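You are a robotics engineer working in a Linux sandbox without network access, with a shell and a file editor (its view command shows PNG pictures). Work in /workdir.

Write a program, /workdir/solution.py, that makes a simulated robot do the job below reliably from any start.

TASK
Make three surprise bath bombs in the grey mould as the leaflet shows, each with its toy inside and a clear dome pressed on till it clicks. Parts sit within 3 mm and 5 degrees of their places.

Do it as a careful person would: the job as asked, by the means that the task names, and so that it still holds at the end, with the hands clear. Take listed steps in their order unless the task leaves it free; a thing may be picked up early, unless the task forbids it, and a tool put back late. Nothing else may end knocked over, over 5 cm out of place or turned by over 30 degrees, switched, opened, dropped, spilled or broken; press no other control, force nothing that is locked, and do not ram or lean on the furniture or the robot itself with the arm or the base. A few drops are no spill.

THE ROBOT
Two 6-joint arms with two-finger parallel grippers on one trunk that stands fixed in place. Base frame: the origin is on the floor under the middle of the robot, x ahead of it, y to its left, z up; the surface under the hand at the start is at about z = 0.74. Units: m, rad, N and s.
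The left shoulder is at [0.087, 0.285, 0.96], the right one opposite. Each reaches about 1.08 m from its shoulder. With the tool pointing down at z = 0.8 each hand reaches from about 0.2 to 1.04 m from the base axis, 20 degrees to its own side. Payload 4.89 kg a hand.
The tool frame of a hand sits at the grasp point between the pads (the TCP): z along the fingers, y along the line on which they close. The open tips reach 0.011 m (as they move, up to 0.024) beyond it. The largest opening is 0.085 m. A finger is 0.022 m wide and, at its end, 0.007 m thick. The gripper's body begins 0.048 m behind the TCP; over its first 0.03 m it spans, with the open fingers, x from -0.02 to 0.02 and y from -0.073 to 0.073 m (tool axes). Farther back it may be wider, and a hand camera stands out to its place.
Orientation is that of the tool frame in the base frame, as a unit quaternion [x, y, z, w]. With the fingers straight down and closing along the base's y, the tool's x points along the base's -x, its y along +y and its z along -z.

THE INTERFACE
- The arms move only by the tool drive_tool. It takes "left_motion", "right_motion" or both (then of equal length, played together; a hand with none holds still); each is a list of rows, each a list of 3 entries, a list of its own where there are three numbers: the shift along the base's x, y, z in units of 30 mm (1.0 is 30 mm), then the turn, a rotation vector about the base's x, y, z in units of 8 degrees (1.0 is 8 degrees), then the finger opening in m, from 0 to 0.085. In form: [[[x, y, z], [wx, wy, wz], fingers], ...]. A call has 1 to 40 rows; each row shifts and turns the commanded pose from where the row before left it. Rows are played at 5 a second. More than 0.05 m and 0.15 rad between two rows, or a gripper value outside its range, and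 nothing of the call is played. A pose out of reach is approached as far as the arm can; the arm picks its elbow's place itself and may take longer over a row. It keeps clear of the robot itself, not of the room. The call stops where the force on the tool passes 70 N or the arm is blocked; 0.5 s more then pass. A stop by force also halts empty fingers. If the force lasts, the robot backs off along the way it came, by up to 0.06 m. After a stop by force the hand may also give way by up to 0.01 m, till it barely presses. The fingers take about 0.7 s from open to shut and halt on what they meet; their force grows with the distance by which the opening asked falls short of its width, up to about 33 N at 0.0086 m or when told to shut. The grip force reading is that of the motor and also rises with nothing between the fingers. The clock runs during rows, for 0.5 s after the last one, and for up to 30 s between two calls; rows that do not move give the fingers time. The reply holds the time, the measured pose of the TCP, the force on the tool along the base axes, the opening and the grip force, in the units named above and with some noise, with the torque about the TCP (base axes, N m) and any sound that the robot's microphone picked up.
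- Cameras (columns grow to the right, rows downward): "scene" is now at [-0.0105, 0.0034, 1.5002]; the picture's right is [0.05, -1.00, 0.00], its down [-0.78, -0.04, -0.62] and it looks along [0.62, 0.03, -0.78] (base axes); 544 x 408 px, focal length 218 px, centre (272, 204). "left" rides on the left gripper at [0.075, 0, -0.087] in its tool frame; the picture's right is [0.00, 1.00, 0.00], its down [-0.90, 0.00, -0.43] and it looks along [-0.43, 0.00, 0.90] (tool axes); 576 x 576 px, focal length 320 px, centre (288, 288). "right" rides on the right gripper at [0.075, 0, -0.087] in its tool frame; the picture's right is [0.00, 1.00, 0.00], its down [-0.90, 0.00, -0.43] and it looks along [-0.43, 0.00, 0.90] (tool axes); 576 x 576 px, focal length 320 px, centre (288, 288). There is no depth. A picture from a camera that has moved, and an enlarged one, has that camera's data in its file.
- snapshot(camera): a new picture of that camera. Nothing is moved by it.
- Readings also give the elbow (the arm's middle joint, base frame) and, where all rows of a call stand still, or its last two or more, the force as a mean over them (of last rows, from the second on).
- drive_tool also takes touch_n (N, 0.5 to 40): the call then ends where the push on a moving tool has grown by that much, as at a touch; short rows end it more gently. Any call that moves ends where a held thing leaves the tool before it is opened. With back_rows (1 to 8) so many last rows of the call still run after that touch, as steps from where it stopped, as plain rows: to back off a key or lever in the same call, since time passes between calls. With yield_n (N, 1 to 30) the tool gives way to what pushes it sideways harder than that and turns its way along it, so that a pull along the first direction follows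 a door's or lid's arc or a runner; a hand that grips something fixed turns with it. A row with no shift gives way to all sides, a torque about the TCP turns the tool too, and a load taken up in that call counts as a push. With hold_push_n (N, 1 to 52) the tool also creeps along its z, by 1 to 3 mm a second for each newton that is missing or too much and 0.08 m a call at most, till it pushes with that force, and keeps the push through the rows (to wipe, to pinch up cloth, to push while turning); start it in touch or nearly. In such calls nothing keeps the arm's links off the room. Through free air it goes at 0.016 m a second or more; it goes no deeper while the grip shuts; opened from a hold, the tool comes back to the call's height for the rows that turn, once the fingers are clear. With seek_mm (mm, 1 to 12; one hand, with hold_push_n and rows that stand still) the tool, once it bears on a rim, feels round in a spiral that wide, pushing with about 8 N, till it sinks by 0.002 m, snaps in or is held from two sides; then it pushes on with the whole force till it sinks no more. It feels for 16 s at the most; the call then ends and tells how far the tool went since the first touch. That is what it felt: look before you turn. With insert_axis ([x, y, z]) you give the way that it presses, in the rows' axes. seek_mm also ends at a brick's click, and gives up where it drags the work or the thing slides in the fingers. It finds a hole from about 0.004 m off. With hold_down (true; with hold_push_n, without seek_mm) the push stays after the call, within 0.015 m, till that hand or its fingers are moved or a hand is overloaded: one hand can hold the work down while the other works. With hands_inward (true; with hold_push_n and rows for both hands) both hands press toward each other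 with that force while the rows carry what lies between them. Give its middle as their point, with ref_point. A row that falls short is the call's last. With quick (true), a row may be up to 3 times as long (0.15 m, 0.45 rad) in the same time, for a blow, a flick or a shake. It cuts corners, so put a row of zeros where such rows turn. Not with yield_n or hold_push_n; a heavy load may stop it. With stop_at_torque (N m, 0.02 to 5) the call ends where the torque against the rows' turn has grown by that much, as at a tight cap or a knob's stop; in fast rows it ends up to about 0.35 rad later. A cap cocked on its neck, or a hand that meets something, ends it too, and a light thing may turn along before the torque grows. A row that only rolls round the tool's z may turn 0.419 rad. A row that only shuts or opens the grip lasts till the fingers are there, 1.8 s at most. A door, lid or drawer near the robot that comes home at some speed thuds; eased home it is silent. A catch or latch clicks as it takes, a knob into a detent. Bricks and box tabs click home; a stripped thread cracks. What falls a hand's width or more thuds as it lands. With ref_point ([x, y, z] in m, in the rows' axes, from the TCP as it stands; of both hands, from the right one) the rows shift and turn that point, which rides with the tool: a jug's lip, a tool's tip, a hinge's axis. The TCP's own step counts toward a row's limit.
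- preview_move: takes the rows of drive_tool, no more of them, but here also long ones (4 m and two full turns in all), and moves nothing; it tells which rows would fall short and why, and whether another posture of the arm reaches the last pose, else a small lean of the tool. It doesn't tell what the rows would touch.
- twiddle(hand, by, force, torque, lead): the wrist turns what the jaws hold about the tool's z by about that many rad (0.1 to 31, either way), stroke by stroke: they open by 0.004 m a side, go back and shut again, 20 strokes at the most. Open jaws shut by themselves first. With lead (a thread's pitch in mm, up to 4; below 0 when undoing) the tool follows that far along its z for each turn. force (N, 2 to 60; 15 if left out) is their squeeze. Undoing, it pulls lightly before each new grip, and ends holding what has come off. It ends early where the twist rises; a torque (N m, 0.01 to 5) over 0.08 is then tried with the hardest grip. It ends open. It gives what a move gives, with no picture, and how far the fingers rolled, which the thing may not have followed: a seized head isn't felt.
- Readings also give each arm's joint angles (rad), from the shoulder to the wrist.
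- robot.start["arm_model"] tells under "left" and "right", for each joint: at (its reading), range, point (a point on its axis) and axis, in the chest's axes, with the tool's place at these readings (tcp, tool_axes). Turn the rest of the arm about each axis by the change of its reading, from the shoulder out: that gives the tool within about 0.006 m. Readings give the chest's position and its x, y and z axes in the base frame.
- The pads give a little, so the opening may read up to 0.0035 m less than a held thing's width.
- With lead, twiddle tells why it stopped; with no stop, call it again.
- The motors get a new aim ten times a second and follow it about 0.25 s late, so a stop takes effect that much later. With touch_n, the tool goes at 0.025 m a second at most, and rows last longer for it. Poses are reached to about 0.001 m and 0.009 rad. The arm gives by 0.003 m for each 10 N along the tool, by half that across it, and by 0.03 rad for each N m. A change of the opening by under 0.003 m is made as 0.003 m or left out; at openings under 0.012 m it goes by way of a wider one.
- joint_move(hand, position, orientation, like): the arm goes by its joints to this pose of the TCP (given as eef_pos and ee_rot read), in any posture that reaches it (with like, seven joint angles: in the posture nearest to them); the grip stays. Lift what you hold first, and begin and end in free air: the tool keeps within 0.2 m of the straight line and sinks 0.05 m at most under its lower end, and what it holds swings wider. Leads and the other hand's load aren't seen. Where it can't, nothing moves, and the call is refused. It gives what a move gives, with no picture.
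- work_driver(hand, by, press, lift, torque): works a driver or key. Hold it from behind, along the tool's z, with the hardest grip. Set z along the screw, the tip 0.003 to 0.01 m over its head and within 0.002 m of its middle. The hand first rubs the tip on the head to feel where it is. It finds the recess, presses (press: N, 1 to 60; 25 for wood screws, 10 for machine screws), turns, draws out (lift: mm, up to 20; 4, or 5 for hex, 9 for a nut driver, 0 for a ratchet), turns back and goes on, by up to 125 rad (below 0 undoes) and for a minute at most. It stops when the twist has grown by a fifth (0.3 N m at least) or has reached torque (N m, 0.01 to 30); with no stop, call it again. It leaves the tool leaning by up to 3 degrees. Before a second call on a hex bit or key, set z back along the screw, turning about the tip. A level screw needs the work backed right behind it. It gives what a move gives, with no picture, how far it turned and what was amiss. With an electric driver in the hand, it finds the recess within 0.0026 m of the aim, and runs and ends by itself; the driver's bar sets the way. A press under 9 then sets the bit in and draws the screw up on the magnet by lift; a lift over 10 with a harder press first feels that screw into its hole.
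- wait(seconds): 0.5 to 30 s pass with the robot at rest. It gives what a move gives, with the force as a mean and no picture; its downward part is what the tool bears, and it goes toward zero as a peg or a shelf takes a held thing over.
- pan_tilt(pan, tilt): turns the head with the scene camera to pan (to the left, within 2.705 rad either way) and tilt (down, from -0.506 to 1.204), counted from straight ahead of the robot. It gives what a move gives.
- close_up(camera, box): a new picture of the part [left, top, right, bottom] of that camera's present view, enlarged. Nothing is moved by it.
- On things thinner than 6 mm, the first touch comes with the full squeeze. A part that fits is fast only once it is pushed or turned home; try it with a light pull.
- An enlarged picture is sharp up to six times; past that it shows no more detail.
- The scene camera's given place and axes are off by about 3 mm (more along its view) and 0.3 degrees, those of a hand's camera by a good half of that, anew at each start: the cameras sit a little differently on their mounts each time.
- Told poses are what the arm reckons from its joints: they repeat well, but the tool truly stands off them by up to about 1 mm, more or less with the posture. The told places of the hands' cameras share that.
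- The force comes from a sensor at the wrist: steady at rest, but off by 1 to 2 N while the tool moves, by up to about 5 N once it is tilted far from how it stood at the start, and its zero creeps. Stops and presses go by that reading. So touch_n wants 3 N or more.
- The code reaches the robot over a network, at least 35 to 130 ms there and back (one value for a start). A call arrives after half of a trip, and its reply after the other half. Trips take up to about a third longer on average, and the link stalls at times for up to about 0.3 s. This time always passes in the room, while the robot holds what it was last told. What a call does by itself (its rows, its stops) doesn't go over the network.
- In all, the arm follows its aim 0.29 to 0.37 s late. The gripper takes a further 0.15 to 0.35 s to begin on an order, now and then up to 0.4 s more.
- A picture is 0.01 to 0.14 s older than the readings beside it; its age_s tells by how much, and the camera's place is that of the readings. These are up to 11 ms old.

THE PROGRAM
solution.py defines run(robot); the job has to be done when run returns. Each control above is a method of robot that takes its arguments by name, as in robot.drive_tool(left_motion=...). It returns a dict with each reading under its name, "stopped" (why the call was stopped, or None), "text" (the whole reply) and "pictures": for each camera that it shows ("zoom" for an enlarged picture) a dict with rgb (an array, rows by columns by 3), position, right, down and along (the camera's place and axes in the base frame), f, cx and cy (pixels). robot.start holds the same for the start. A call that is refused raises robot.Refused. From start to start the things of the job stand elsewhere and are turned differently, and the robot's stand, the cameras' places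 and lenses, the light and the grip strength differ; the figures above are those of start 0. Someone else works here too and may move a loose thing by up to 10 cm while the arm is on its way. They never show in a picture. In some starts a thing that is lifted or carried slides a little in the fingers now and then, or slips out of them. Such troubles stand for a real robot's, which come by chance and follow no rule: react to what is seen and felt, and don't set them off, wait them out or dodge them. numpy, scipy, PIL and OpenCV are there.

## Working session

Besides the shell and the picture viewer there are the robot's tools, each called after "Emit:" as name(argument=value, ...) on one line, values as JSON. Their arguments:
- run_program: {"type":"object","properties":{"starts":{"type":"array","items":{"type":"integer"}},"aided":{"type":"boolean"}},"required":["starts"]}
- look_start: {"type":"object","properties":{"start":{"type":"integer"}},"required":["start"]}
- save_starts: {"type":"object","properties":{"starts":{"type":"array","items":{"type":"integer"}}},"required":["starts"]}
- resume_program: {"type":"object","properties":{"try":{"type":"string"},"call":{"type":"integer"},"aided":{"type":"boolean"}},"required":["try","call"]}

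Start 0 reads:
time_s: 0.0
left_eef_pos: [0.5329, 0.3769, 0.9966]
left_ee_rot: [0.0, 1.0, 0.0, 0.0]
left_contact_force: [0.0, 0.0, 0.0]
left_ft_torque: [0.0, 0.0, 0.0]
left_width: 0.0851
left_grasp_force: 0.0
left_joint angles: [-0.195, -0.019, 0.0, 1.972, 1.953, 1.571, -0.195]
left_elbow: [0.0531, 0.412, 1.3848]
right_eef_pos: [0.6748, -0.2201, 0.9791]
right_ee_rot: [0.0, 1.0, 0.0, 0.001]
right_contact_force: [0.0, 0.0, 0.0]
right_ft_torque: [0.0, 0.0, 0.0]
right_width: 0.0851
right_grasp_force: 0.1
right_joint angles: [0.106, 0.393, 0.0, 1.52, 1.916, 1.571, 0.105]
right_elbow: [0.2209, -0.3962, 1.3531]
chest position: [-0.0, 0.0001, 0.9601]
chest axes: [[1.0, -0.0002, 0.0], [0.0002, 1.0, 0.0], [0.0, 0.0, 1.0]]
head pan, tilt: [0.045, 0.899]
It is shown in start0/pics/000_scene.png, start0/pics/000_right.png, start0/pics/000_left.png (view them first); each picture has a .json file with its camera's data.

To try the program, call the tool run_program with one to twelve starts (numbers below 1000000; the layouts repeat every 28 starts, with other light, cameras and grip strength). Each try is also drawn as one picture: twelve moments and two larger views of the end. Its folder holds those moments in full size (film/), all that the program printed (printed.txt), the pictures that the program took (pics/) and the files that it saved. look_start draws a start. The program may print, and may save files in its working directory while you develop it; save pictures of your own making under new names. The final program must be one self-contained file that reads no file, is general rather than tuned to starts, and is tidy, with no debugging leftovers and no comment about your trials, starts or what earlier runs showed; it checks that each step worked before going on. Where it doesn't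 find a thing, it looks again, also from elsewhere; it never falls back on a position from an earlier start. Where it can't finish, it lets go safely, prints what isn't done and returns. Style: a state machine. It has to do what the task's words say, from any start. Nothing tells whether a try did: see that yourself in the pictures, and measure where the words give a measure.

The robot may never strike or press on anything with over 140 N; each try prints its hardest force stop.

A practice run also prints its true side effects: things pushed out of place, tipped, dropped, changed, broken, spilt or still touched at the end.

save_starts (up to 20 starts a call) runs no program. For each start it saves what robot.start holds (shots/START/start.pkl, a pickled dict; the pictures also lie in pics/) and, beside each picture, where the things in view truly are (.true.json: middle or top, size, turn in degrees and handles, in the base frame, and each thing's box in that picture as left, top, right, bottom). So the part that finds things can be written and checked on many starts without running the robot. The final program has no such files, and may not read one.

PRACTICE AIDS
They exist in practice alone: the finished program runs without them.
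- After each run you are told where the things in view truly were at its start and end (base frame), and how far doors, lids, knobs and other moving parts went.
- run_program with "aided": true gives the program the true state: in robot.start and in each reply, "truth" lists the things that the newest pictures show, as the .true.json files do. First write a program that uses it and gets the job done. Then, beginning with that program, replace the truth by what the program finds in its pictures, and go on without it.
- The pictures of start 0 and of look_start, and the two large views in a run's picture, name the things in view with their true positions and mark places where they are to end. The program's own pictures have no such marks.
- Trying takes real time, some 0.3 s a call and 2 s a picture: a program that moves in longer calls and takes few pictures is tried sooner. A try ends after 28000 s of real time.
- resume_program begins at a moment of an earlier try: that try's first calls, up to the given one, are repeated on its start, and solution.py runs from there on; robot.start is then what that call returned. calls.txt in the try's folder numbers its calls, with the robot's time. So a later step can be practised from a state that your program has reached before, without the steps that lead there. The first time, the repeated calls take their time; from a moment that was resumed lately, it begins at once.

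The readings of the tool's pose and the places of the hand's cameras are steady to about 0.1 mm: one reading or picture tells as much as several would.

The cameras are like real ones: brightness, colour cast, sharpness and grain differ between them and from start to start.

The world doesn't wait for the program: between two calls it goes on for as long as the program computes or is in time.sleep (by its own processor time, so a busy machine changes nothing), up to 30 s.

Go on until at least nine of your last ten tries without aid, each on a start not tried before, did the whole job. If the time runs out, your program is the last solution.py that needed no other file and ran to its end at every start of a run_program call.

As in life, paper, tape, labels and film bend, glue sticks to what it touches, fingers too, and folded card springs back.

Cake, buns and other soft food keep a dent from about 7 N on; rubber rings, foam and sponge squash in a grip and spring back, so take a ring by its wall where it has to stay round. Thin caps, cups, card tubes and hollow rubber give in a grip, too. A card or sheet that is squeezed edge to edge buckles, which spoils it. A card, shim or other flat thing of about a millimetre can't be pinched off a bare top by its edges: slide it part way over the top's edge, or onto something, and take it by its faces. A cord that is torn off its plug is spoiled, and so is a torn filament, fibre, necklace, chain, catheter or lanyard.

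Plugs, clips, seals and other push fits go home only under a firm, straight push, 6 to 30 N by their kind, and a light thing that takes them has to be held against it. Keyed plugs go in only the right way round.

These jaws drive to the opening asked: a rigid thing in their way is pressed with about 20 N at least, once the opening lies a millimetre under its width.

```bash
cd /workdir; ls -laR . | head -50; cat start0/pics/*.json; nproc; free -g; python3 -c "import cv2, scipy, numpy, sys; print(cv2.__version__, scipy.__version__, numpy.__version__, sys.version)"
```

```text
.:
total 16
drwxr-xr-x  4 agent agent 4096 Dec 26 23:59 .
drwxr-xr-x 22 root  root  4096 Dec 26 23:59 ..
drwxr-xr-x  2 agent agent 4096 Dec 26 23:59 pics
drwxr-xr-x  3 agent agent 4096 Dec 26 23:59 start0

./pics:
total 8
drwxr-xr-x 2 agent agent 4096 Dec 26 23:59 .
drwxr-xr-x 4 agent agent 4096 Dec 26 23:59 ..

./start0:
total 12
drwxr-xr-x 3 agent agent 4096 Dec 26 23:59 .
drwxr-xr-x 4 agent agent 4096 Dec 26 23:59 ..
drwxr-xr-x 2 agent agent 4096 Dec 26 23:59 pics

./start0/pics:
total 1196
drwxr-xr-x 2 agent agent   4096 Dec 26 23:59 .
drwxr-xr-x 3 agent agent   4096 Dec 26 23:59 ..
-rw-r--r-- 1 agent agent    197 Jan  1  1970 000_left.json
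-rw-r--r-- 1 agent agent 450612 Jan  1  1970 000_left.png
-rw-r--r-- 1 agent agent    195 Jan  1  1970 000_right.json
-rw-r--r-- 1 agent agent 412597 Jan  1  1970 000_right.png
-rw-r--r-- 1 agent agent    198 Jan  1  1970 000_scene.json
-rw-r--r-- 1 agent agent 334862 Jan  1  1970 000_scene.png
{"position": [0.4576, 0.3761, 1.0839], "right": [-0.0003, 1.0, -0.0005], "down": [0.9027, 0.0004, 0.4304], "along": [0.4304, -0.0004, -0.9027], "f": 319.7, "cx": 288.0, "cy": 288.0, "age_s": 0.102}{"position": [0.5997, -0.2201, 1.0663], "right": [-0.0008, 1.0, -0.0003], "down": [0.9017, 0.0008, 0.4324], "along": [0.4324, 0.0001, -0.9017], "f": 319.7, "cx": 288.0, "cy": 288.0, "age_s": 0.1}{"position": [-0.0105, 0.0034, 1.5002], "right": [0.0453, -0.999, 0.0], "down": [-0.7813, -0.0355, -0.6232], "along": [0.6226, 0.0283, -0.7821], "f": 217.7, "cx": 272.0, "cy": 204.0, "age_s": 0.105}2
               total        used        free      shared  buff/cache   available
Mem:               3           0           3           0           0           3
Swap:              0           0           0
4.12.0 1.16.1 2.3.5 3.13.15 (main, Aug  5 2026, 12:25:43) [GCC 15.3.0]
```

View /workdir/start0/pics/000_scene.png

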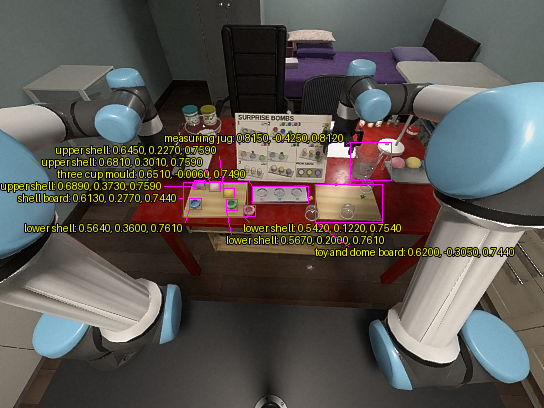

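View /workdir/start0/pics/000_right.png

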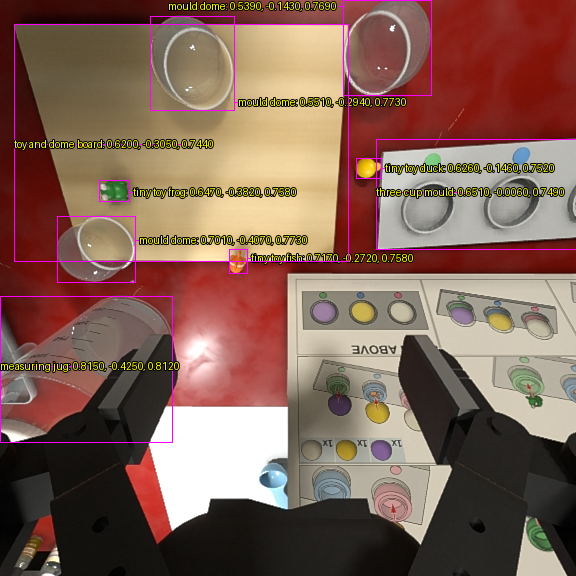

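View /workdir/start0/pics/000_left.png

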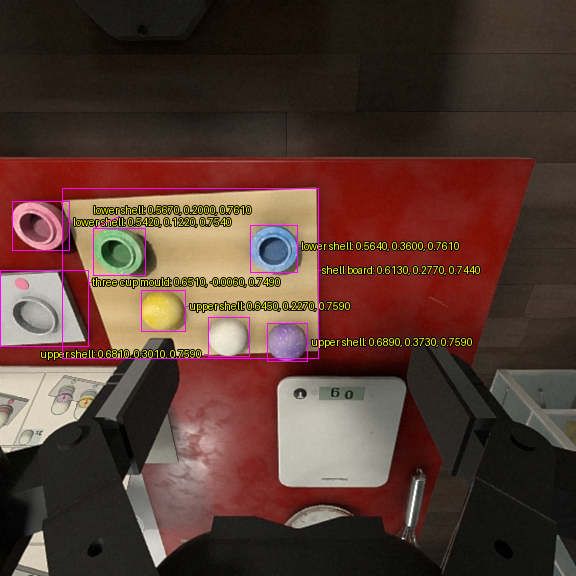

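```bash
cd /workdir; cat > solution.py <<'EOF'
import numpy as np
def run(robot):
    s = robot.start
    for k, v in s.items():
        if k not in ("pictures",):
            print(k, v)
    r = robot.close_up(camera="scene", box=[228, 105, 340, 189])
    print(r["text"])
    print({k:(v.shape if hasattr(v,'shape') else v) for k,v in r["pictures"]["zoom"].items()})
    r = robot.close_up(camera="scene", box=[170, 150, 290, 240])
    r = robot.close_up(camera="scene", box=[280, 150, 400, 240])
    r = robot.close_up(camera="scene", box=[235, 110, 290, 150])
    r = robot.close_up(camera="scene", box=[280, 110, 335, 150])
    r = robot.close_up(camera="scene", box=[235, 145, 290, 185])
    r = robot.close_up(camera="scene", box=[280, 145, 335, 185])
    r = robot.close_up(camera="right", box=[288, 260, 576, 548])
EOF
```

```text
(no output)
```

Emit:
run_program(starts=[0], aided=true)

```text
start 0: the program ran to its end; ended at 1 s after 8 calls; force stops 0; side effects: none; picture: runs/001_start0/film.png
truly, at the start (base frame, m): three cup mould middle [0.651, -0.006, 0.749], turned -86.0 degrees; lower shell middle [0.542, 0.122, 0.754], turned -133.0 degrees; tiny toy duck middle [0.626, -0.146, 0.752], turned -80.0 degrees; upper shell middle [0.681, 0.301, 0.759], turned -163.0 degrees; lower shell middle [0.564, 0.36, 0.761], turned -87.0 degrees; tiny toy fish middle [0.717, -0.272, 0.758], turned -16.0 degrees; upper shell middle [0.645, 0.227, 0.759], turned 24.0 degrees; lower shell middle [0.567, 0.2, 0.761], turned 35.0 degrees; tiny toy frog middle [0.647, -0.382, 0.758], turned -95.0 degrees; upper shell middle [0.689, 0.373, 0.759], turned 169.0 degrees; mould dome middle [0.539, -0.143, 0.769], turned -153.0 degrees; mould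 dome middle [0.551, -0.294, 0.773], turned -121.0 degrees; mould dome middle [0.701, -0.407, 0.773], turned -7.0 degrees; toy and dome board middle [0.62, -0.305, 0.744], turned -90.0 degrees; shell board middle [0.613, 0.277, 0.744], turned -87.0 degrees; measuring jug middle [0.815, -0.425, 0.812], turned -90.0 degrees
truly, at the end (base frame, m): three cup mould middle [0.651, -0.006, 0.749], turned -86.0 degrees; lower shell middle [0.542, 0.122, 0.754], turned -133.0 degrees; tiny toy duck middle [0.626, -0.146, 0.752], turned -80.0 degrees; upper shell middle [0.681, 0.301, 0.759], turned -163.0 degrees; lower shell middle [0.564, 0.36, 0.761], turned -87.0 degrees; tiny toy fish middle [0.717, -0.272, 0.758], turned -16.0 degrees; upper shell middle [0.645, 0.227, 0.759], turned 24.0 degrees; lower shell middle [0.567, 0.2, 0.761], turned 35.0 degrees; tiny toy frog middle [0.647, -0.382, 0.758], turned -95.0 degrees; upper shell middle [0.689, 0.373, 0.759], turned 169.0 degrees; mould dome middle [0.539, -0.143, 0.769], turned -153.0 degrees; mould dome middle [0.551, -0.294, 0.773], turned -121.0 degrees; mould dome middle [0.701, -0.407, 0.773], turned -7.0 degrees; toy and dome board middle [0.62, -0.305, 0.744], turned -90.0 degrees; shell board middle [0.613, 0.277, 0.744], turned -87.0 degrees; measuring jug middle [0.815, -0.425, 0.812], turned -90.0 degrees
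, 'foot_top_z': [0.739, 0.8]}, {'name': 'mould dome', 'centre': [0.551, -0.294, 0.773], 'size': [0.057, 0.057, 0.051], 'yaw': -121.0, 'tilt': 0, 'foot_top_z': [0.747, 0.798]}, {'name': 'mould dome', 'centre': [0.701, -0.407, 0.773], 'size': [0.057, 0.057, 0.051], 'yaw': -7.0, 'tilt': 0, 'foot_top_z': [0.747, 0.798]}, {'name': 'toy and dome board', 'centre': [0.62, -0.305, 0.744], 'size': [0.266, 0.2, 0.008], 'yaw': -90.0, 'tilt': 0, 'foot_top_z': [0.74, 0.747]}, {'name': 'shell board', 'centre': [0.613, 0.277, 0.744], 'size': [0.262, 0.2, 0.008], 'yaw': -87.0, 'tilt': 0, 'foot_top_z': [0.74, 0.747]}, {'name': 'measuring jug', 'centre': [0.815, -0.425, 0.812], 'size': [0.173, 0.12, 0.145], 'yaw': -90.0, 'tilt': 0, 'foot_top_z': [0.74, 0.885], 'handles': [[0.815, -0.506, 0.82]]}]
arm_model {'left': {'at': [-0.19548, -0.01955, 0.0, 1.97275, 1.95285, 1.57045, -0.1953], 'range': [[-2.96706, 2.96706], [-1.65806, 1.95477], [0.0, 0.0], [0.03491, 2.86234], [-1.15192, 4.76475], [-2.96706, 2.96706], [-3.05433, 3.05433]], 'point': [[0.06, 0.42, 0.0], [0.0868, 0.2846, 0.0], [0.0868, 0.2846, 0.0], [0.0532, 0.4115, 0.4249], [0.41, 0.4822, 0.2786], [0.4347, 0.3576, 0.2786], [0.5327, 0.377, 0.1786]], 'axis': [[0.0, 0.0, -1.0], [-0.1943, 0.9809, 0.0], [0.0, 0.0, 0.0], [-0.1943, 0.9809, 0.0], [0.1943, -0.9809, 0.0], [0.9809, 0.1943, -0.0003], [0.0002, 0.0003, 1.0]], 'slides': [False, False, False, False, False, False, False], 'tcp': [0.5327, 0.377, 0.0366], 'tool_axes': [[-1.0, -0.0002, 0.0002], [-0.0002, 1.0, -0.0003], [-0.0002, -0.0003, -1.0]]}, 'right': {'at': [0.10594, 0.39305, 0.0, 1.52071, 1.91567, 1.5708, 0.10559], 'range': [[-2.96706, 2.96706], [-1.65806, 1.95477], [0.0, 0.0], [0.03491, 2.86234], [-1.15192, 4.76475], [-2.96706, 2.96706], [-3.05433, 3.05433]], 'point': [[0.06, -0.42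, 0.0], [0.0454, -0.2828, 0.0], [0.0454, -0.2828, 0.0], [0.2211, -0.3958, 0.3926], [0.5882, -0.3568, 0.2608], [0.5748, -0.2305, 0.2608], [0.6744, -0.2199, 0.161]], 'axis': [[0.0, 0.0, 1.0], [-0.1058, 0.9944, 0.0], [0.0, 0.0, 0.0], [-0.1058, 0.9944, 0.0], [0.1058, -0.9944, 0.0], [-0.9944, -0.1058, -0.002], [0.002, 0.0002, -1.0]], 'slides': [False, False, False, False, False, False, False], 'tcp': [0.6747, -0.2199, 0.019], 'tool_axes': [[-1.0, -0.0004, -0.002], [-0.0004, 1.0, 0.0002], [0.002, 0.0002, -1.0]]}}
4.86 times; it has an f, cx and cy of its own
{'position': (3,), 'right': (3,), 'down': (3,), 'along': (3,), 'f': 1057.4, 'cx': 213.7, 'cy': 480.9, 'age_s': 0.104, 'rgb': (408, 544, 3)}
```

Emit:
save_starts(starts=[0,1,2,3,4,5,6,7,8,9,10,11,12,13])

```text
shots/0: start.pkl, pics/000_scene.true.json, pics/000_right.true.json, pics/000_left.true.json
shots/1: start.pkl, pics/000_scene.true.json, pics/000_right.true.json, pics/000_left.true.json
shots/2: start.pkl, pics/000_scene.true.json, pics/000_right.true.json, pics/000_left.true.json
shots/3: start.pkl, pics/000_scene.true.json, pics/000_right.true.json, pics/000_left.true.json
shots/4: start.pkl, pics/000_scene.true.json, pics/000_right.true.json, pics/000_left.true.json
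shots/5: start.pkl, pics/000_scene.true.json, pics/000_right.true.json, pics/000_left.true.json
shots/6: start.pkl, pics/000_scene.true.json, pics/000_right.true.json, pics/000_left.true.json
shots/7: start.pkl, pics/000_scene.true.json, pics/000_right.true.json, pics/000_left.true.json
shots/8: start.pkl, pics/000_scene.true.json, pics/000_right.true.json, pics/000_left.true.json
shots/9: start.pkl, pics/000_scene.true.json, pics/000_right.true.json, pics/000_left.true.json
shots/10: start.pkl, pics/000_scene.true.json, pics/000_right.true.json, pics/000_left.true.json
shots/11: start.pkl, pics/000_scene.true.json, pics/000_right.true.json, pics/000_left.true.json
shots/12: start.pkl, pics/000_scene.true.json, pics/000_right.true.json, pics/000_left.true.json
shots/13: start.pkl, pics/000_scene.true.json, pics/000_right.true.json, pics/000_left.true.json
```

```bash
cd /workdir; ls -R runs/001_start0 shots/0; cat runs/001_start0/printed.txt | cut -c1-6000; cat shots/0/pics/000_right.true.json
```

```text
runs/001_start0:
calls.txt
film
film.png
pics
printed.txt
solution.py

runs/001_start0/film:
00_0s.png
01_0s.png
02_0s.png
03_0s.png
04_0s.png
05_0s.png
06_1s.png
07_1s.png
08_1s.png
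09_1s.png
10_1s.png
11_1s.png

runs/001_start0/pics:
000_left.json
000_left.png
000_right.json
000_right.png
000_scene.json
000_scene.png
001_zoom.json
001_zoom.png
002_zoom.json
002_zoom.png
003_zoom.json
003_zoom.png
004_zoom.json
004_zoom.png
005_zoom.json
005_zoom.png
006_zoom.json
006_zoom.png
007_zoom.json
007_zoom.png
008_zoom.json
008_zoom.png

shots/0:
pics
start.pkl

shots/0/pics:
000_left.json
000_left.png
000_left.true.json
000_right.json
000_right.png
000_right.true.json
000_scene.json
000_scene.png
000_scene.true.json
stopped None
text time_s: 0.0
left_eef_pos: [0.5329, 0.3769, 0.9966]
left_ee_rot: [0.0, 1.0, 0.0, 0.0]
left_contact_force: [0.0, 0.0, 0.0]
left_ft_torque: [0.0, 0.0, 0.0]
left_width: 0.0851
left_grasp_force: 0.0
left_joint angles: [-0.195, -0.019, 0.0, 1.972, 1.953, 1.571, -0.195]
left_elbow: [0.0531, 0.412, 1.3848]
right_eef_pos: [0.6748, -0.2201, 0.9791]
right_ee_rot: [0.0, 1.0, 0.0, 0.001]
right_contact_force: [0.0, 0.0, 0.0]
right_ft_torque: [0.0, 0.0, 0.0]
right_width: 0.0851
right_grasp_force: 0.1
right_joint angles: [0.106, 0.393, 0.0, 1.52, 1.916, 1.571, 0.105]
right_elbow: [0.2209, -0.3962, 1.3531]
chest position: [-0.0, 0.0001, 0.9601]
chest axes: [[1.0, -0.0002, 0.0], [0.0002, 1.0, 0.0], [0.0, 0.0, 1.0]]
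head pan, tilt: [0.045, 0.899]
time_s 0.0
left_eef_pos [0.5329, 0.3769, 0.9966]
left_ee_rot [0.0, 1.0, 0.0, 0.0]
left_contact_force [0.0, 0.0, 0.0]
left_ft_torque [0.0, 0.0, 0.0]
left_width 0.0851
left_grasp_force 0.0
left_joint angles [-0.195, -0.019, 0.0, 1.972, 1.953, 1.571, -0.195]
left_elbow [0.0531, 0.412, 1.3848]
right_eef_pos [0.6748, -0.2201, 0.9791]
right_ee_rot [0.0, 1.0, 0.0, 0.001]
right_contact_force [0.0, 0.0, 0.0]
right_ft_torque [0.0, 0.0, 0.0]
right_width 0.0851
right_grasp_force 0.1
right_joint angles [0.106, 0.393, 0.0, 1.52, 1.916, 1.571, 0.105]
right_elbow [0.2209, -0.3962, 1.3531]
chest position [-0.0, 0.0001, 0.9601]
chest axes [[1.0, -0.0002, 0.0], [0.0002, 1.0, 0.0], [0.0, 0.0, 1.0]]
head pan, tilt [0.045, 0.899]
truth [{'name': 'three cup mould', 'centre': [0.651, -0.006, 0.749], 'size': [0.25, 0.092, 0.018], 'yaw': -86.0, 'tilt': 0, 'foot_top_z': [0.74, 0.757]}, {'name': 'lower shell', 'centre': [0.542, 0.122, 0.754], 'size': [0.048, 0.048, 0.028], 'yaw': -133.0, 'tilt': 0, 'foot_top_z': [0.74, 0.768]}, {'name': 'tiny toy duck', 'centre': [0.626, -0.146, 0.752], 'size': [0.023, 0.017, 0.021], 'yaw': -80.0, 'tilt': 123, 'foot_top_z': [0.736, 0.767]}, {'name': 'upper shell', 'centre': [0.681, 0.301, 0.759], 'size': [0.048, 0.048, 0.024], 'yaw': -163.0, 'tilt': 0, 'foot_top_z': [0.747, 0.771]}, {'name': 'lower shell', 'centre': [0.564, 0.36, 0.761], 'size': [0.048, 0.048, 0.028], 'yaw': -87.0, 'tilt': 0, 'foot_top_z': [0.747, 0.775]}, {'name': 'tiny toy fish', 'centre': [0.717, -0.272, 0.758], 'size': [0.023, 0.017, 0.021], 'yaw': -16.0, 'tilt': 0, 'foot_top_z': [0.747, 0.768]}, {'name': 'upper shell', 'centre': [0.645, 0.227, 0.759], 'size': [0.048, 0.048, 0.024], 'yaw': 24.0, 'tilt': 0, 'foot_top_z': [0.747, 0.771]}, {'name': 'lower shell', 'centre':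 [0.567, 0.2, 0.761], 'size': [0.048, 0.048, 0.028], 'yaw': 35.0, 'tilt': 0, 'foot_top_z': [0.747, 0.775]}, {'name': 'tiny toy frog', 'centre': [0.647, -0.382, 0.758], 'size': [0.023, 0.017, 0.021], 'yaw': -95.0, 'tilt': 0, 'foot_top_z': [0.747, 0.768]}, {'name': 'upper shell', 'centre': [0.689, 0.373, 0.759], 'size': [0.048, 0.048, 0.024], 'yaw': 169.0, 'tilt': 0, 'foot_top_z': [0.747, 0.771]}, {'name': 'mould dome', 'centre': [0.539, -0.143, 0.769], 'size': [0.057, 0.057, 0.051], 'yaw': -153.0, 'tilt': 8, 'foot_top_z': [0.739, 0.8]}, {'name': 'mould dome', 'centre': [0.551, -0.294, 0.773], 'size': [0.057, 0.057, 0.051], 'yaw': -121.0, 'tilt': 0, 'foot_top_z': [0.747, 0.798]}, {'name': 'mould dome', 'centre': [0.701, -0.407, 0.773], 'size': [0.057, 0.057, 0.051], 'yaw': -7.0, 'tilt': 0, 'foot_top_z': [0.747, 0.798]}, {'name': 'toy and dome board', 'centre': [0.62, -0.305, 0.744], 'size': [0.266, 0.2, 0.008], 'yaw': -90.0, 'tilt': 0, 'foot_top_z': [0.74, 0.747]}, {'name': 'shell board', 'centre': [0.613, 0.277, 0.744], 'size': [0.262, 0.2, 0.008], 'yaw': -87.0, 'tilt': 0, 'foot_top_z': [0.74, 0.747]}, {'name': 'measuring jug', 'centre': [0.815, -0.425, 0.812], 'size': [0.173, 0.12, 0.145], 'yaw': -90.0, 'tilt': 0, 'foot_top_z': [0.74, 0.885], 'handles': [[0.815, -0.506, 0.82]]}]
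arm_model {'left': {'at': [-0.19548, -0.01955, 0.0, 1.97275, 1.95285, 1.57045, -0.1953], 'range': [[-2.96706, 2.96706], [-1.65806, 1.95477], [0.0, 0.0], [0.03491, 2.86234], [-1.15192, 4.76475], [-2.96706, 2.96706], [-3.05433, 3.05433]], 'point': [[0.06, 0.42, 0.0], [0.0868, 0.2846, 0.0], [0.0868, 0.2846, 0.0], [0.0532, 0.4115, 0.4249], [0.41, 0.4822, 0.2786], [0.4347, 0.3576, 0.2786], [0.5327, 0.377, 0.1786]], 'axis': [[0.0, 0.0, -1.0], [-0.1943, 0.9809, 0.0], [0.0, 0.0, 0.0], [-0.1943, 0.9809, 0.0], [0.1943, -0.9809, 0.0], [0.9809, 0.1943, -0.0003], [0.0002, 0.0003, 1.0]], 'slides': [False, False, False, False, False, False, False], 'tcp': [0.5327, 0.377, 0.0366], 'tool_axes': [[-1.0, -0.0002, 0.0002], [-0.0002, 1.0, -0.0003], [-0.0002, -0.0003, -1.0]]}, 'right': {'at': [0.10594, 0.39305, 0.0, 1.52071, 1.91567, 1.5708, 0.10559], 'range': [[-2.96706, 2.96706], [-1.65806, 1.95477], [0.0, 0.0], [0.03491, 2.86234], [-1.15192, 4.76475], [-2.96706, 2.96706], [-3.05433, 3.05433]], 'point': [[0.06, -0.42, 0.0], [0.0454, -0.2828, 0.0], [0.0454, -0.2828, 0.0], [0.2211, -0.3958, 0.3926], [0.5882, -0.3568, 0.2608], [0.5748, -0.2305, 0.2608], [0.6744, -0.2199, 0.161]], 'axis': [[0.0, 0.0, 1.0], [-0.1058, 0.9944, 0.0], [0.0, 0.0, 0.0], [-0.1058, 0.9944, 0.0], [0.1058, -0.9944, 0.0], [-0.9944, -0.1058, -0.002], [0.002, 0.0002, -1.0]], 'slides': [False, False, False, False, False, False, False], 'tcp': [0.6747, -0.2199, 0.019], 'tool_axes': [[-1.0, -0.0004, -0.002], [-0.0004, 1.0, 0.0002], [0.002, 0.0002, -1.0]]}}
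4.86 times; it has an f, cx and cy of its own
{'position': (3,), 'right': (3,), 'down': (3,), 'along': (3,), 'f': 1057.4, 'cx': 213.7, 'cy': 480.9, 'age_s': 0.104, 'rgb': (408, 544, 3)}
{"time_s": 0.0, "things": [{"name": "three cup mould", "centre": [0.651, -0.006, 0.749], "size": [0.25, 0.092, 0.018], "yaw": -86.0, "tilt": 0, "foot_top_z": [0.74, 0.757], "box": [376, 139, 576, 249]}, {"name": "lower shell", "centre": [0.542, 0.122, 0.754], "size": [0.048, 0.048, 0.028], "yaw": -133.0, "tilt": 0, "foot_top_z": [0.74, 0.768]}, {"name": "tiny toy duck", "centre": [0.626, -0.146, 0.752], "size": [0.023, 0.017, 0.021], "yaw": -80.0, "tilt": 123, "foot_top_z": [0.736, 0.767], "box": [356, 158, 381, 178]}, {"name": "upper shell", "centre": [0.681, 0.301, 0.759], "size": [0.048, 0.048, 0.024], "yaw": -163.0, "tilt": 0, "foot_top_z": [0.747, 0.771]}, {"name": "lower shell", "centre": [0.564, 0.36, 0.761], "size": [0.048, 0.048, 0.028], "yaw": -87.0, "tilt": 0, "foot_top_z": [0.747, 0.775]}, {"name": "tiny toy fish", "centre": [0.717, -0.272, 0.758], "size": [0.023, 0.017, 0.021], "yaw": -16.0, "tilt": 0, "foot_top_z": [0.747, 0.768], "box": [229, 249, 247, 273]}, {"name": "upper shell", "centre": [0.645, 0.227, 0.759], "size": [0.048, 0.048, 0.024], "yaw": 24.0, "tilt": 0, "foot_top_z": [0.747, 0.771]}, {"name": "lower shell", "centre": [0.567, 0.2, 0.761], "size": [0.048, 0.048, 0.028], "yaw": 35.0, "tilt": 0, "foot_top_z": [0.747, 0.775]}, {"name": "tiny toy frog", "centre": [0.647, -0.382, 0.758], "size": [0.023, 0.017, 0.021], "yaw": -95.0, "tilt": 0, "foot_top_z": [0.747, 0.768], "box": [99, 180, 129, 201]}, {"name": "upper shell", "centre": [0.689, 0.373, 0.759], "size": [0.048, 0.048, 0.024], "yaw": 169.0, "tilt": 0, "foot_top_z": [0.747, 0.771]}, {"name": "mould dome",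 "centre": [0.539, -0.143, 0.769], "size": [0.057, 0.057, 0.051], "yaw": -153.0, "tilt": 8, "foot_top_z": [0.739, 0.8], "box": [343, 0, 431, 95]}, {"name": "mould dome", "centre": [0.551, -0.294, 0.773], "size": [0.057, 0.057, 0.051], "yaw": -121.0, "tilt": 0, "foot_top_z": [0.747, 0.798], "box": [150, 16, 234, 110]}, {"name": "mould dome", "centre": [0.701, -0.407, 0.773], "size": [0.057, 0.057, 0.051], "yaw": -7.0, "tilt": 0, "foot_top_z": [0.747, 0.798], "box": [57, 216, 135, 282]}, {"name": "toy and dome board", "centre": [0.62, -0.305, 0.744], "size": [0.266, 0.2, 0.008], "yaw": -90.0, "tilt": 0, "foot_top_z": [0.74, 0.747], "box": [14, 24, 348, 261]}, {"name": "shell board", "centre": [0.613, 0.277, 0.744], "size": [0.262, 0.2, 0.008], "yaw": -87.0, "tilt": 0, "foot_top_z": [0.74, 0.747]}, {"name": "measuring jug", "centre": [0.815, -0.425, 0.812], "size": [0.173, 0.12, 0.145], "yaw": -90.0, "tilt": 0, "foot_top_z": [0.74, 0.885], "handles": [[0.815, -0.506, 0.82]], "box": [0, 296, 172, 442]}]}
```

View /workdir/runs/001_start0/film.png

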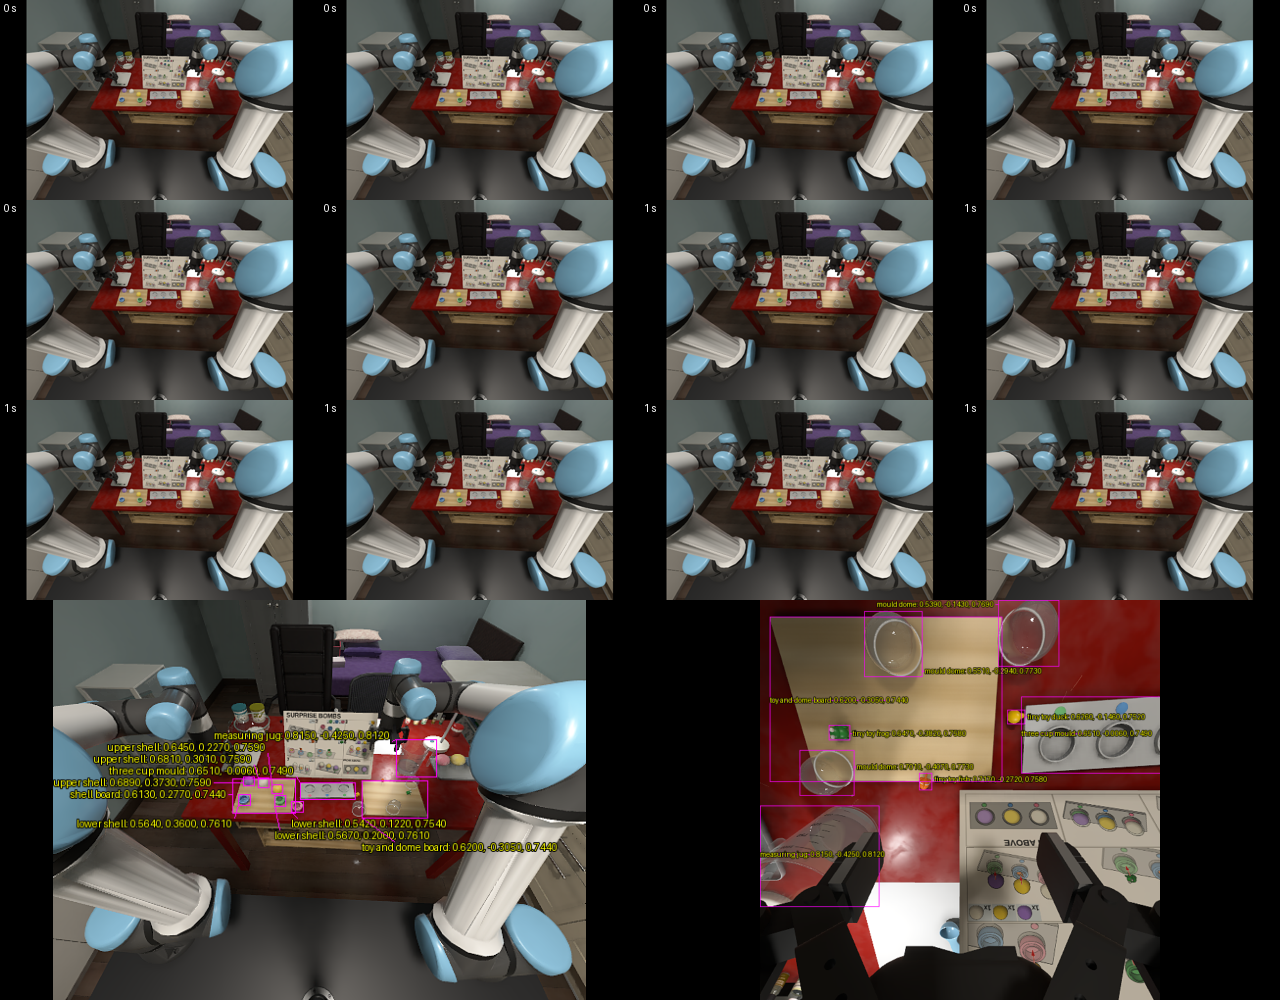

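```bash
cd /workdir; python3 -c "
from PIL import Image
d='runs/001_start0/pics/'
im=[Image.open(d+'%03d_zoom.png'%i) for i in range(1,9)]
print([i.size for i in im])
im[0].resize((1360,1020),Image.LANCZOS).save('/tmp/a.png')
W=Image.new('RGB',(1088,816))
for k in range(4): W.paste(im[3+k],((k%2)*544,(k//2)*408))
W.save('/tmp/b.png')
W=Image.new('RGB',(1088+576,576))
W.paste(im[1],(0,0));W.paste(im[2],(544,0));W.paste(im[7].rotate(180),(1088,0))
W.save('/tmp/c.png')
"
```

```text
[(544, 408), (544, 408), (544, 408), (544, 408), (544, 408), (544, 408), (544, 408), (576, 576)]
```

View /tmp/a.png

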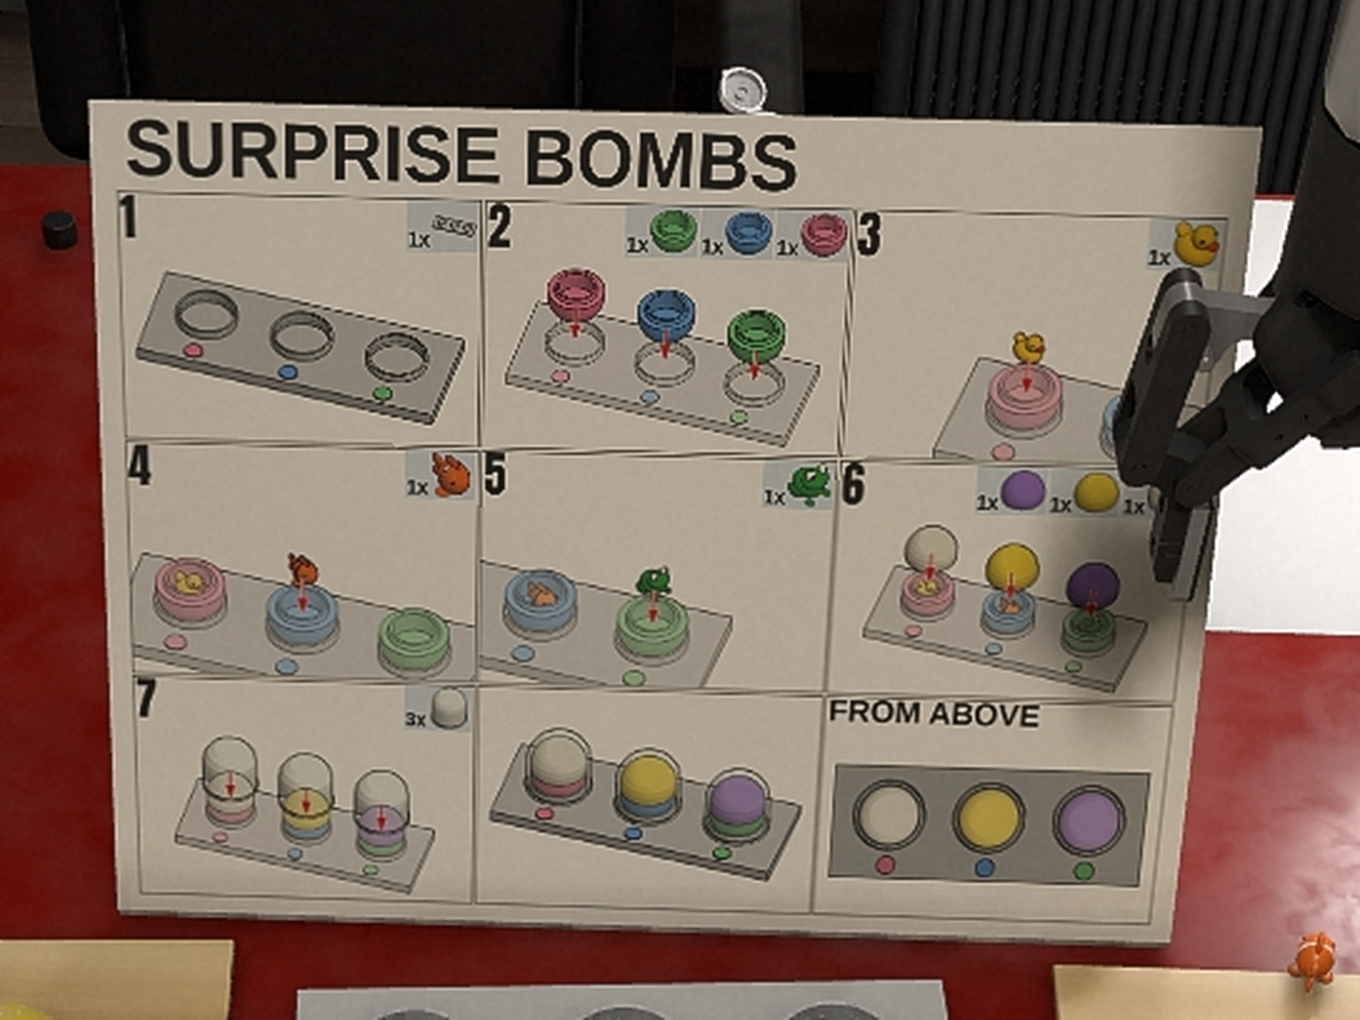

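View /tmp/c.png

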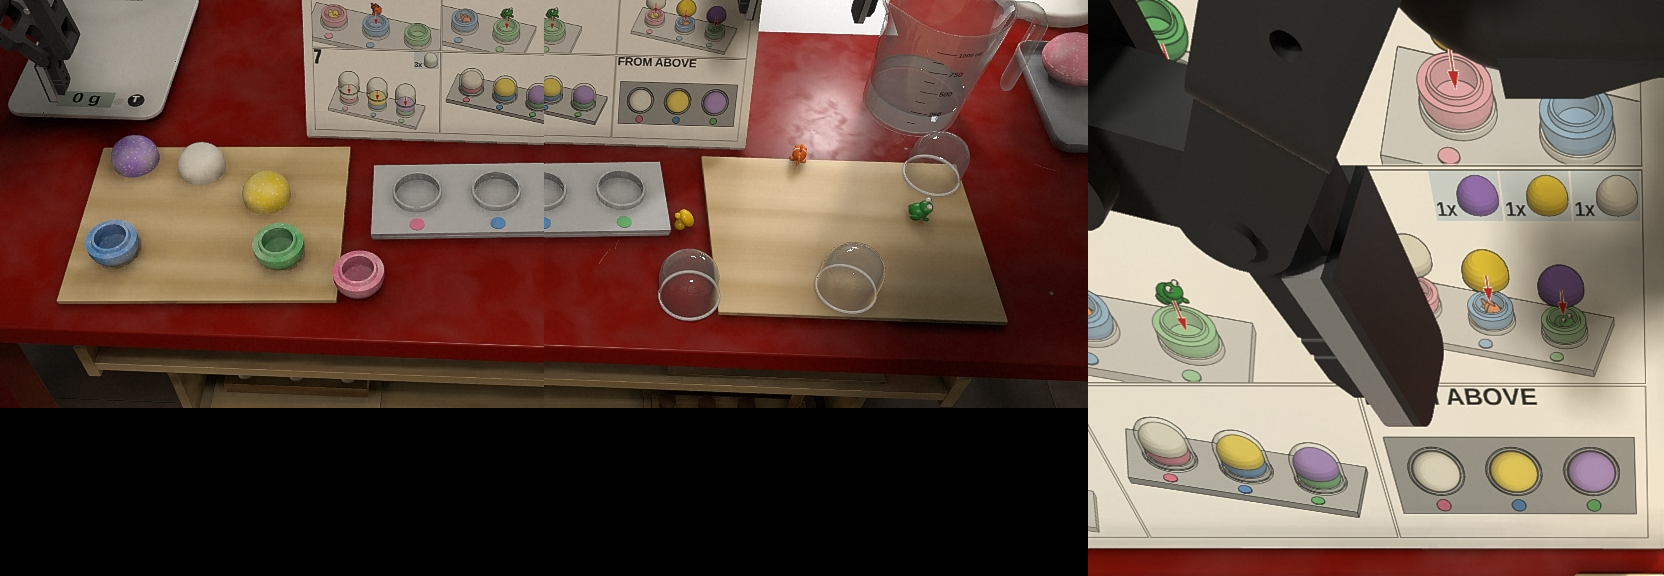

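```bash
cd /workdir; python3 -c "
from PIL import Image
import pickle
W=Image.new('RGB',(4*500,4*340))
for s in range(14):
    d=pickle.load(open(f'shots/{s}/start.pkl','rb'))
    im=Image.fromarray(d['pictures']['scene']['rgb']).crop((150,90,400,260)).resize((500,340),Image.LANCZOS)
    W.paste(im,((s%4)*500,(s//4)*340))
W.save('/tmp/a.png')
import json
for s in range(14):
    d=pickle.load(open(f'shots/{s}/start.pkl','rb'))
    t=json.load(open(f'shots/{s}/pics/000_scene.true.json'))['things']
    print('START',s,d['left_eef_pos'],d['right_eef_pos'],d['pictures']['scene']['position'],d['pictures']['scene']['f'],d['pictures']['left']['f'],d['pictures']['right']['f'])
    print('  ','; '.join('%s %s y%d t%d'%(x['name'].replace('tiny toy ','').replace('three cup ','').replace(' shell',''),x['centre'],x['yaw'],x['tilt']) for x in t))
"
```

```text
START 0 [0.5329, 0.3769, 0.9966] [0.6748, -0.2201, 0.9791] [-0.0105  0.0034  1.5002] 217.7 319.7 319.7
   mould [0.651, -0.006, 0.749] y-86 t0; lower [0.542, 0.122, 0.754] y-133 t0; duck [0.626, -0.146, 0.752] y-80 t123; upper [0.681, 0.301, 0.759] y-163 t0; lower [0.564, 0.36, 0.761] y-87 t0; fish [0.717, -0.272, 0.758] y-16 t0; upper [0.645, 0.227, 0.759] y24 t0; lower [0.567, 0.2, 0.761] y35 t0; frog [0.647, -0.382, 0.758] y-95 t0; upper [0.689, 0.373, 0.759] y169 t0; mould dome [0.539, -0.143, 0.769] y-153 t8; mould dome [0.551, -0.294, 0.773] y-121 t0; mould dome [0.701, -0.407, 0.773] y-7 t0; toy and dome board [0.62, -0.305, 0.744] y-90 t0; shell board [0.613, 0.277, 0.744] y-87 t0; measuring jug [0.815, -0.425, 0.812] y-90 t0
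START 1 [0.5804, 0.39, 1.0338] [0.5978, -0.1909, 1.0562] [-0.0131  0.009   1.4973] 216.1 319.7 319.7Traceback (most recent call last):
  File "<string>", line 15, in <module>
    print('  ','; '.join('%s %s y%d t%d'%(x['name'].replace('tiny toy ','').replace('three cup ','').replace(' shell',''),x['centre'],x['yaw'],x['tilt']) for x in t))
               ~~~~~~~~~^^^^^^^^^^^^^^^^^^^^^^^^^^^^^^^^^^^^^^^^^^^^^^^^^^^^^^^^^^^^^^^^^^^^^^^^^^^^^^^^^^^^^^^^^^^^^^^^^^^^^^^^^^^^^^^^^^^^^^^^^^^^^^^^^^^^^^^^^^^^^
  File "<string>", line 15, in <genexpr>
    print('  ','; '.join('%s %s y%d t%d'%(x['name'].replace('tiny toy ','').replace('three cup ','').replace(' shell',''),x['centre'],x['yaw'],x['tilt']) for x in t))
                                                                                                                                      ~^^^^^^^
KeyError: 'yaw'
```

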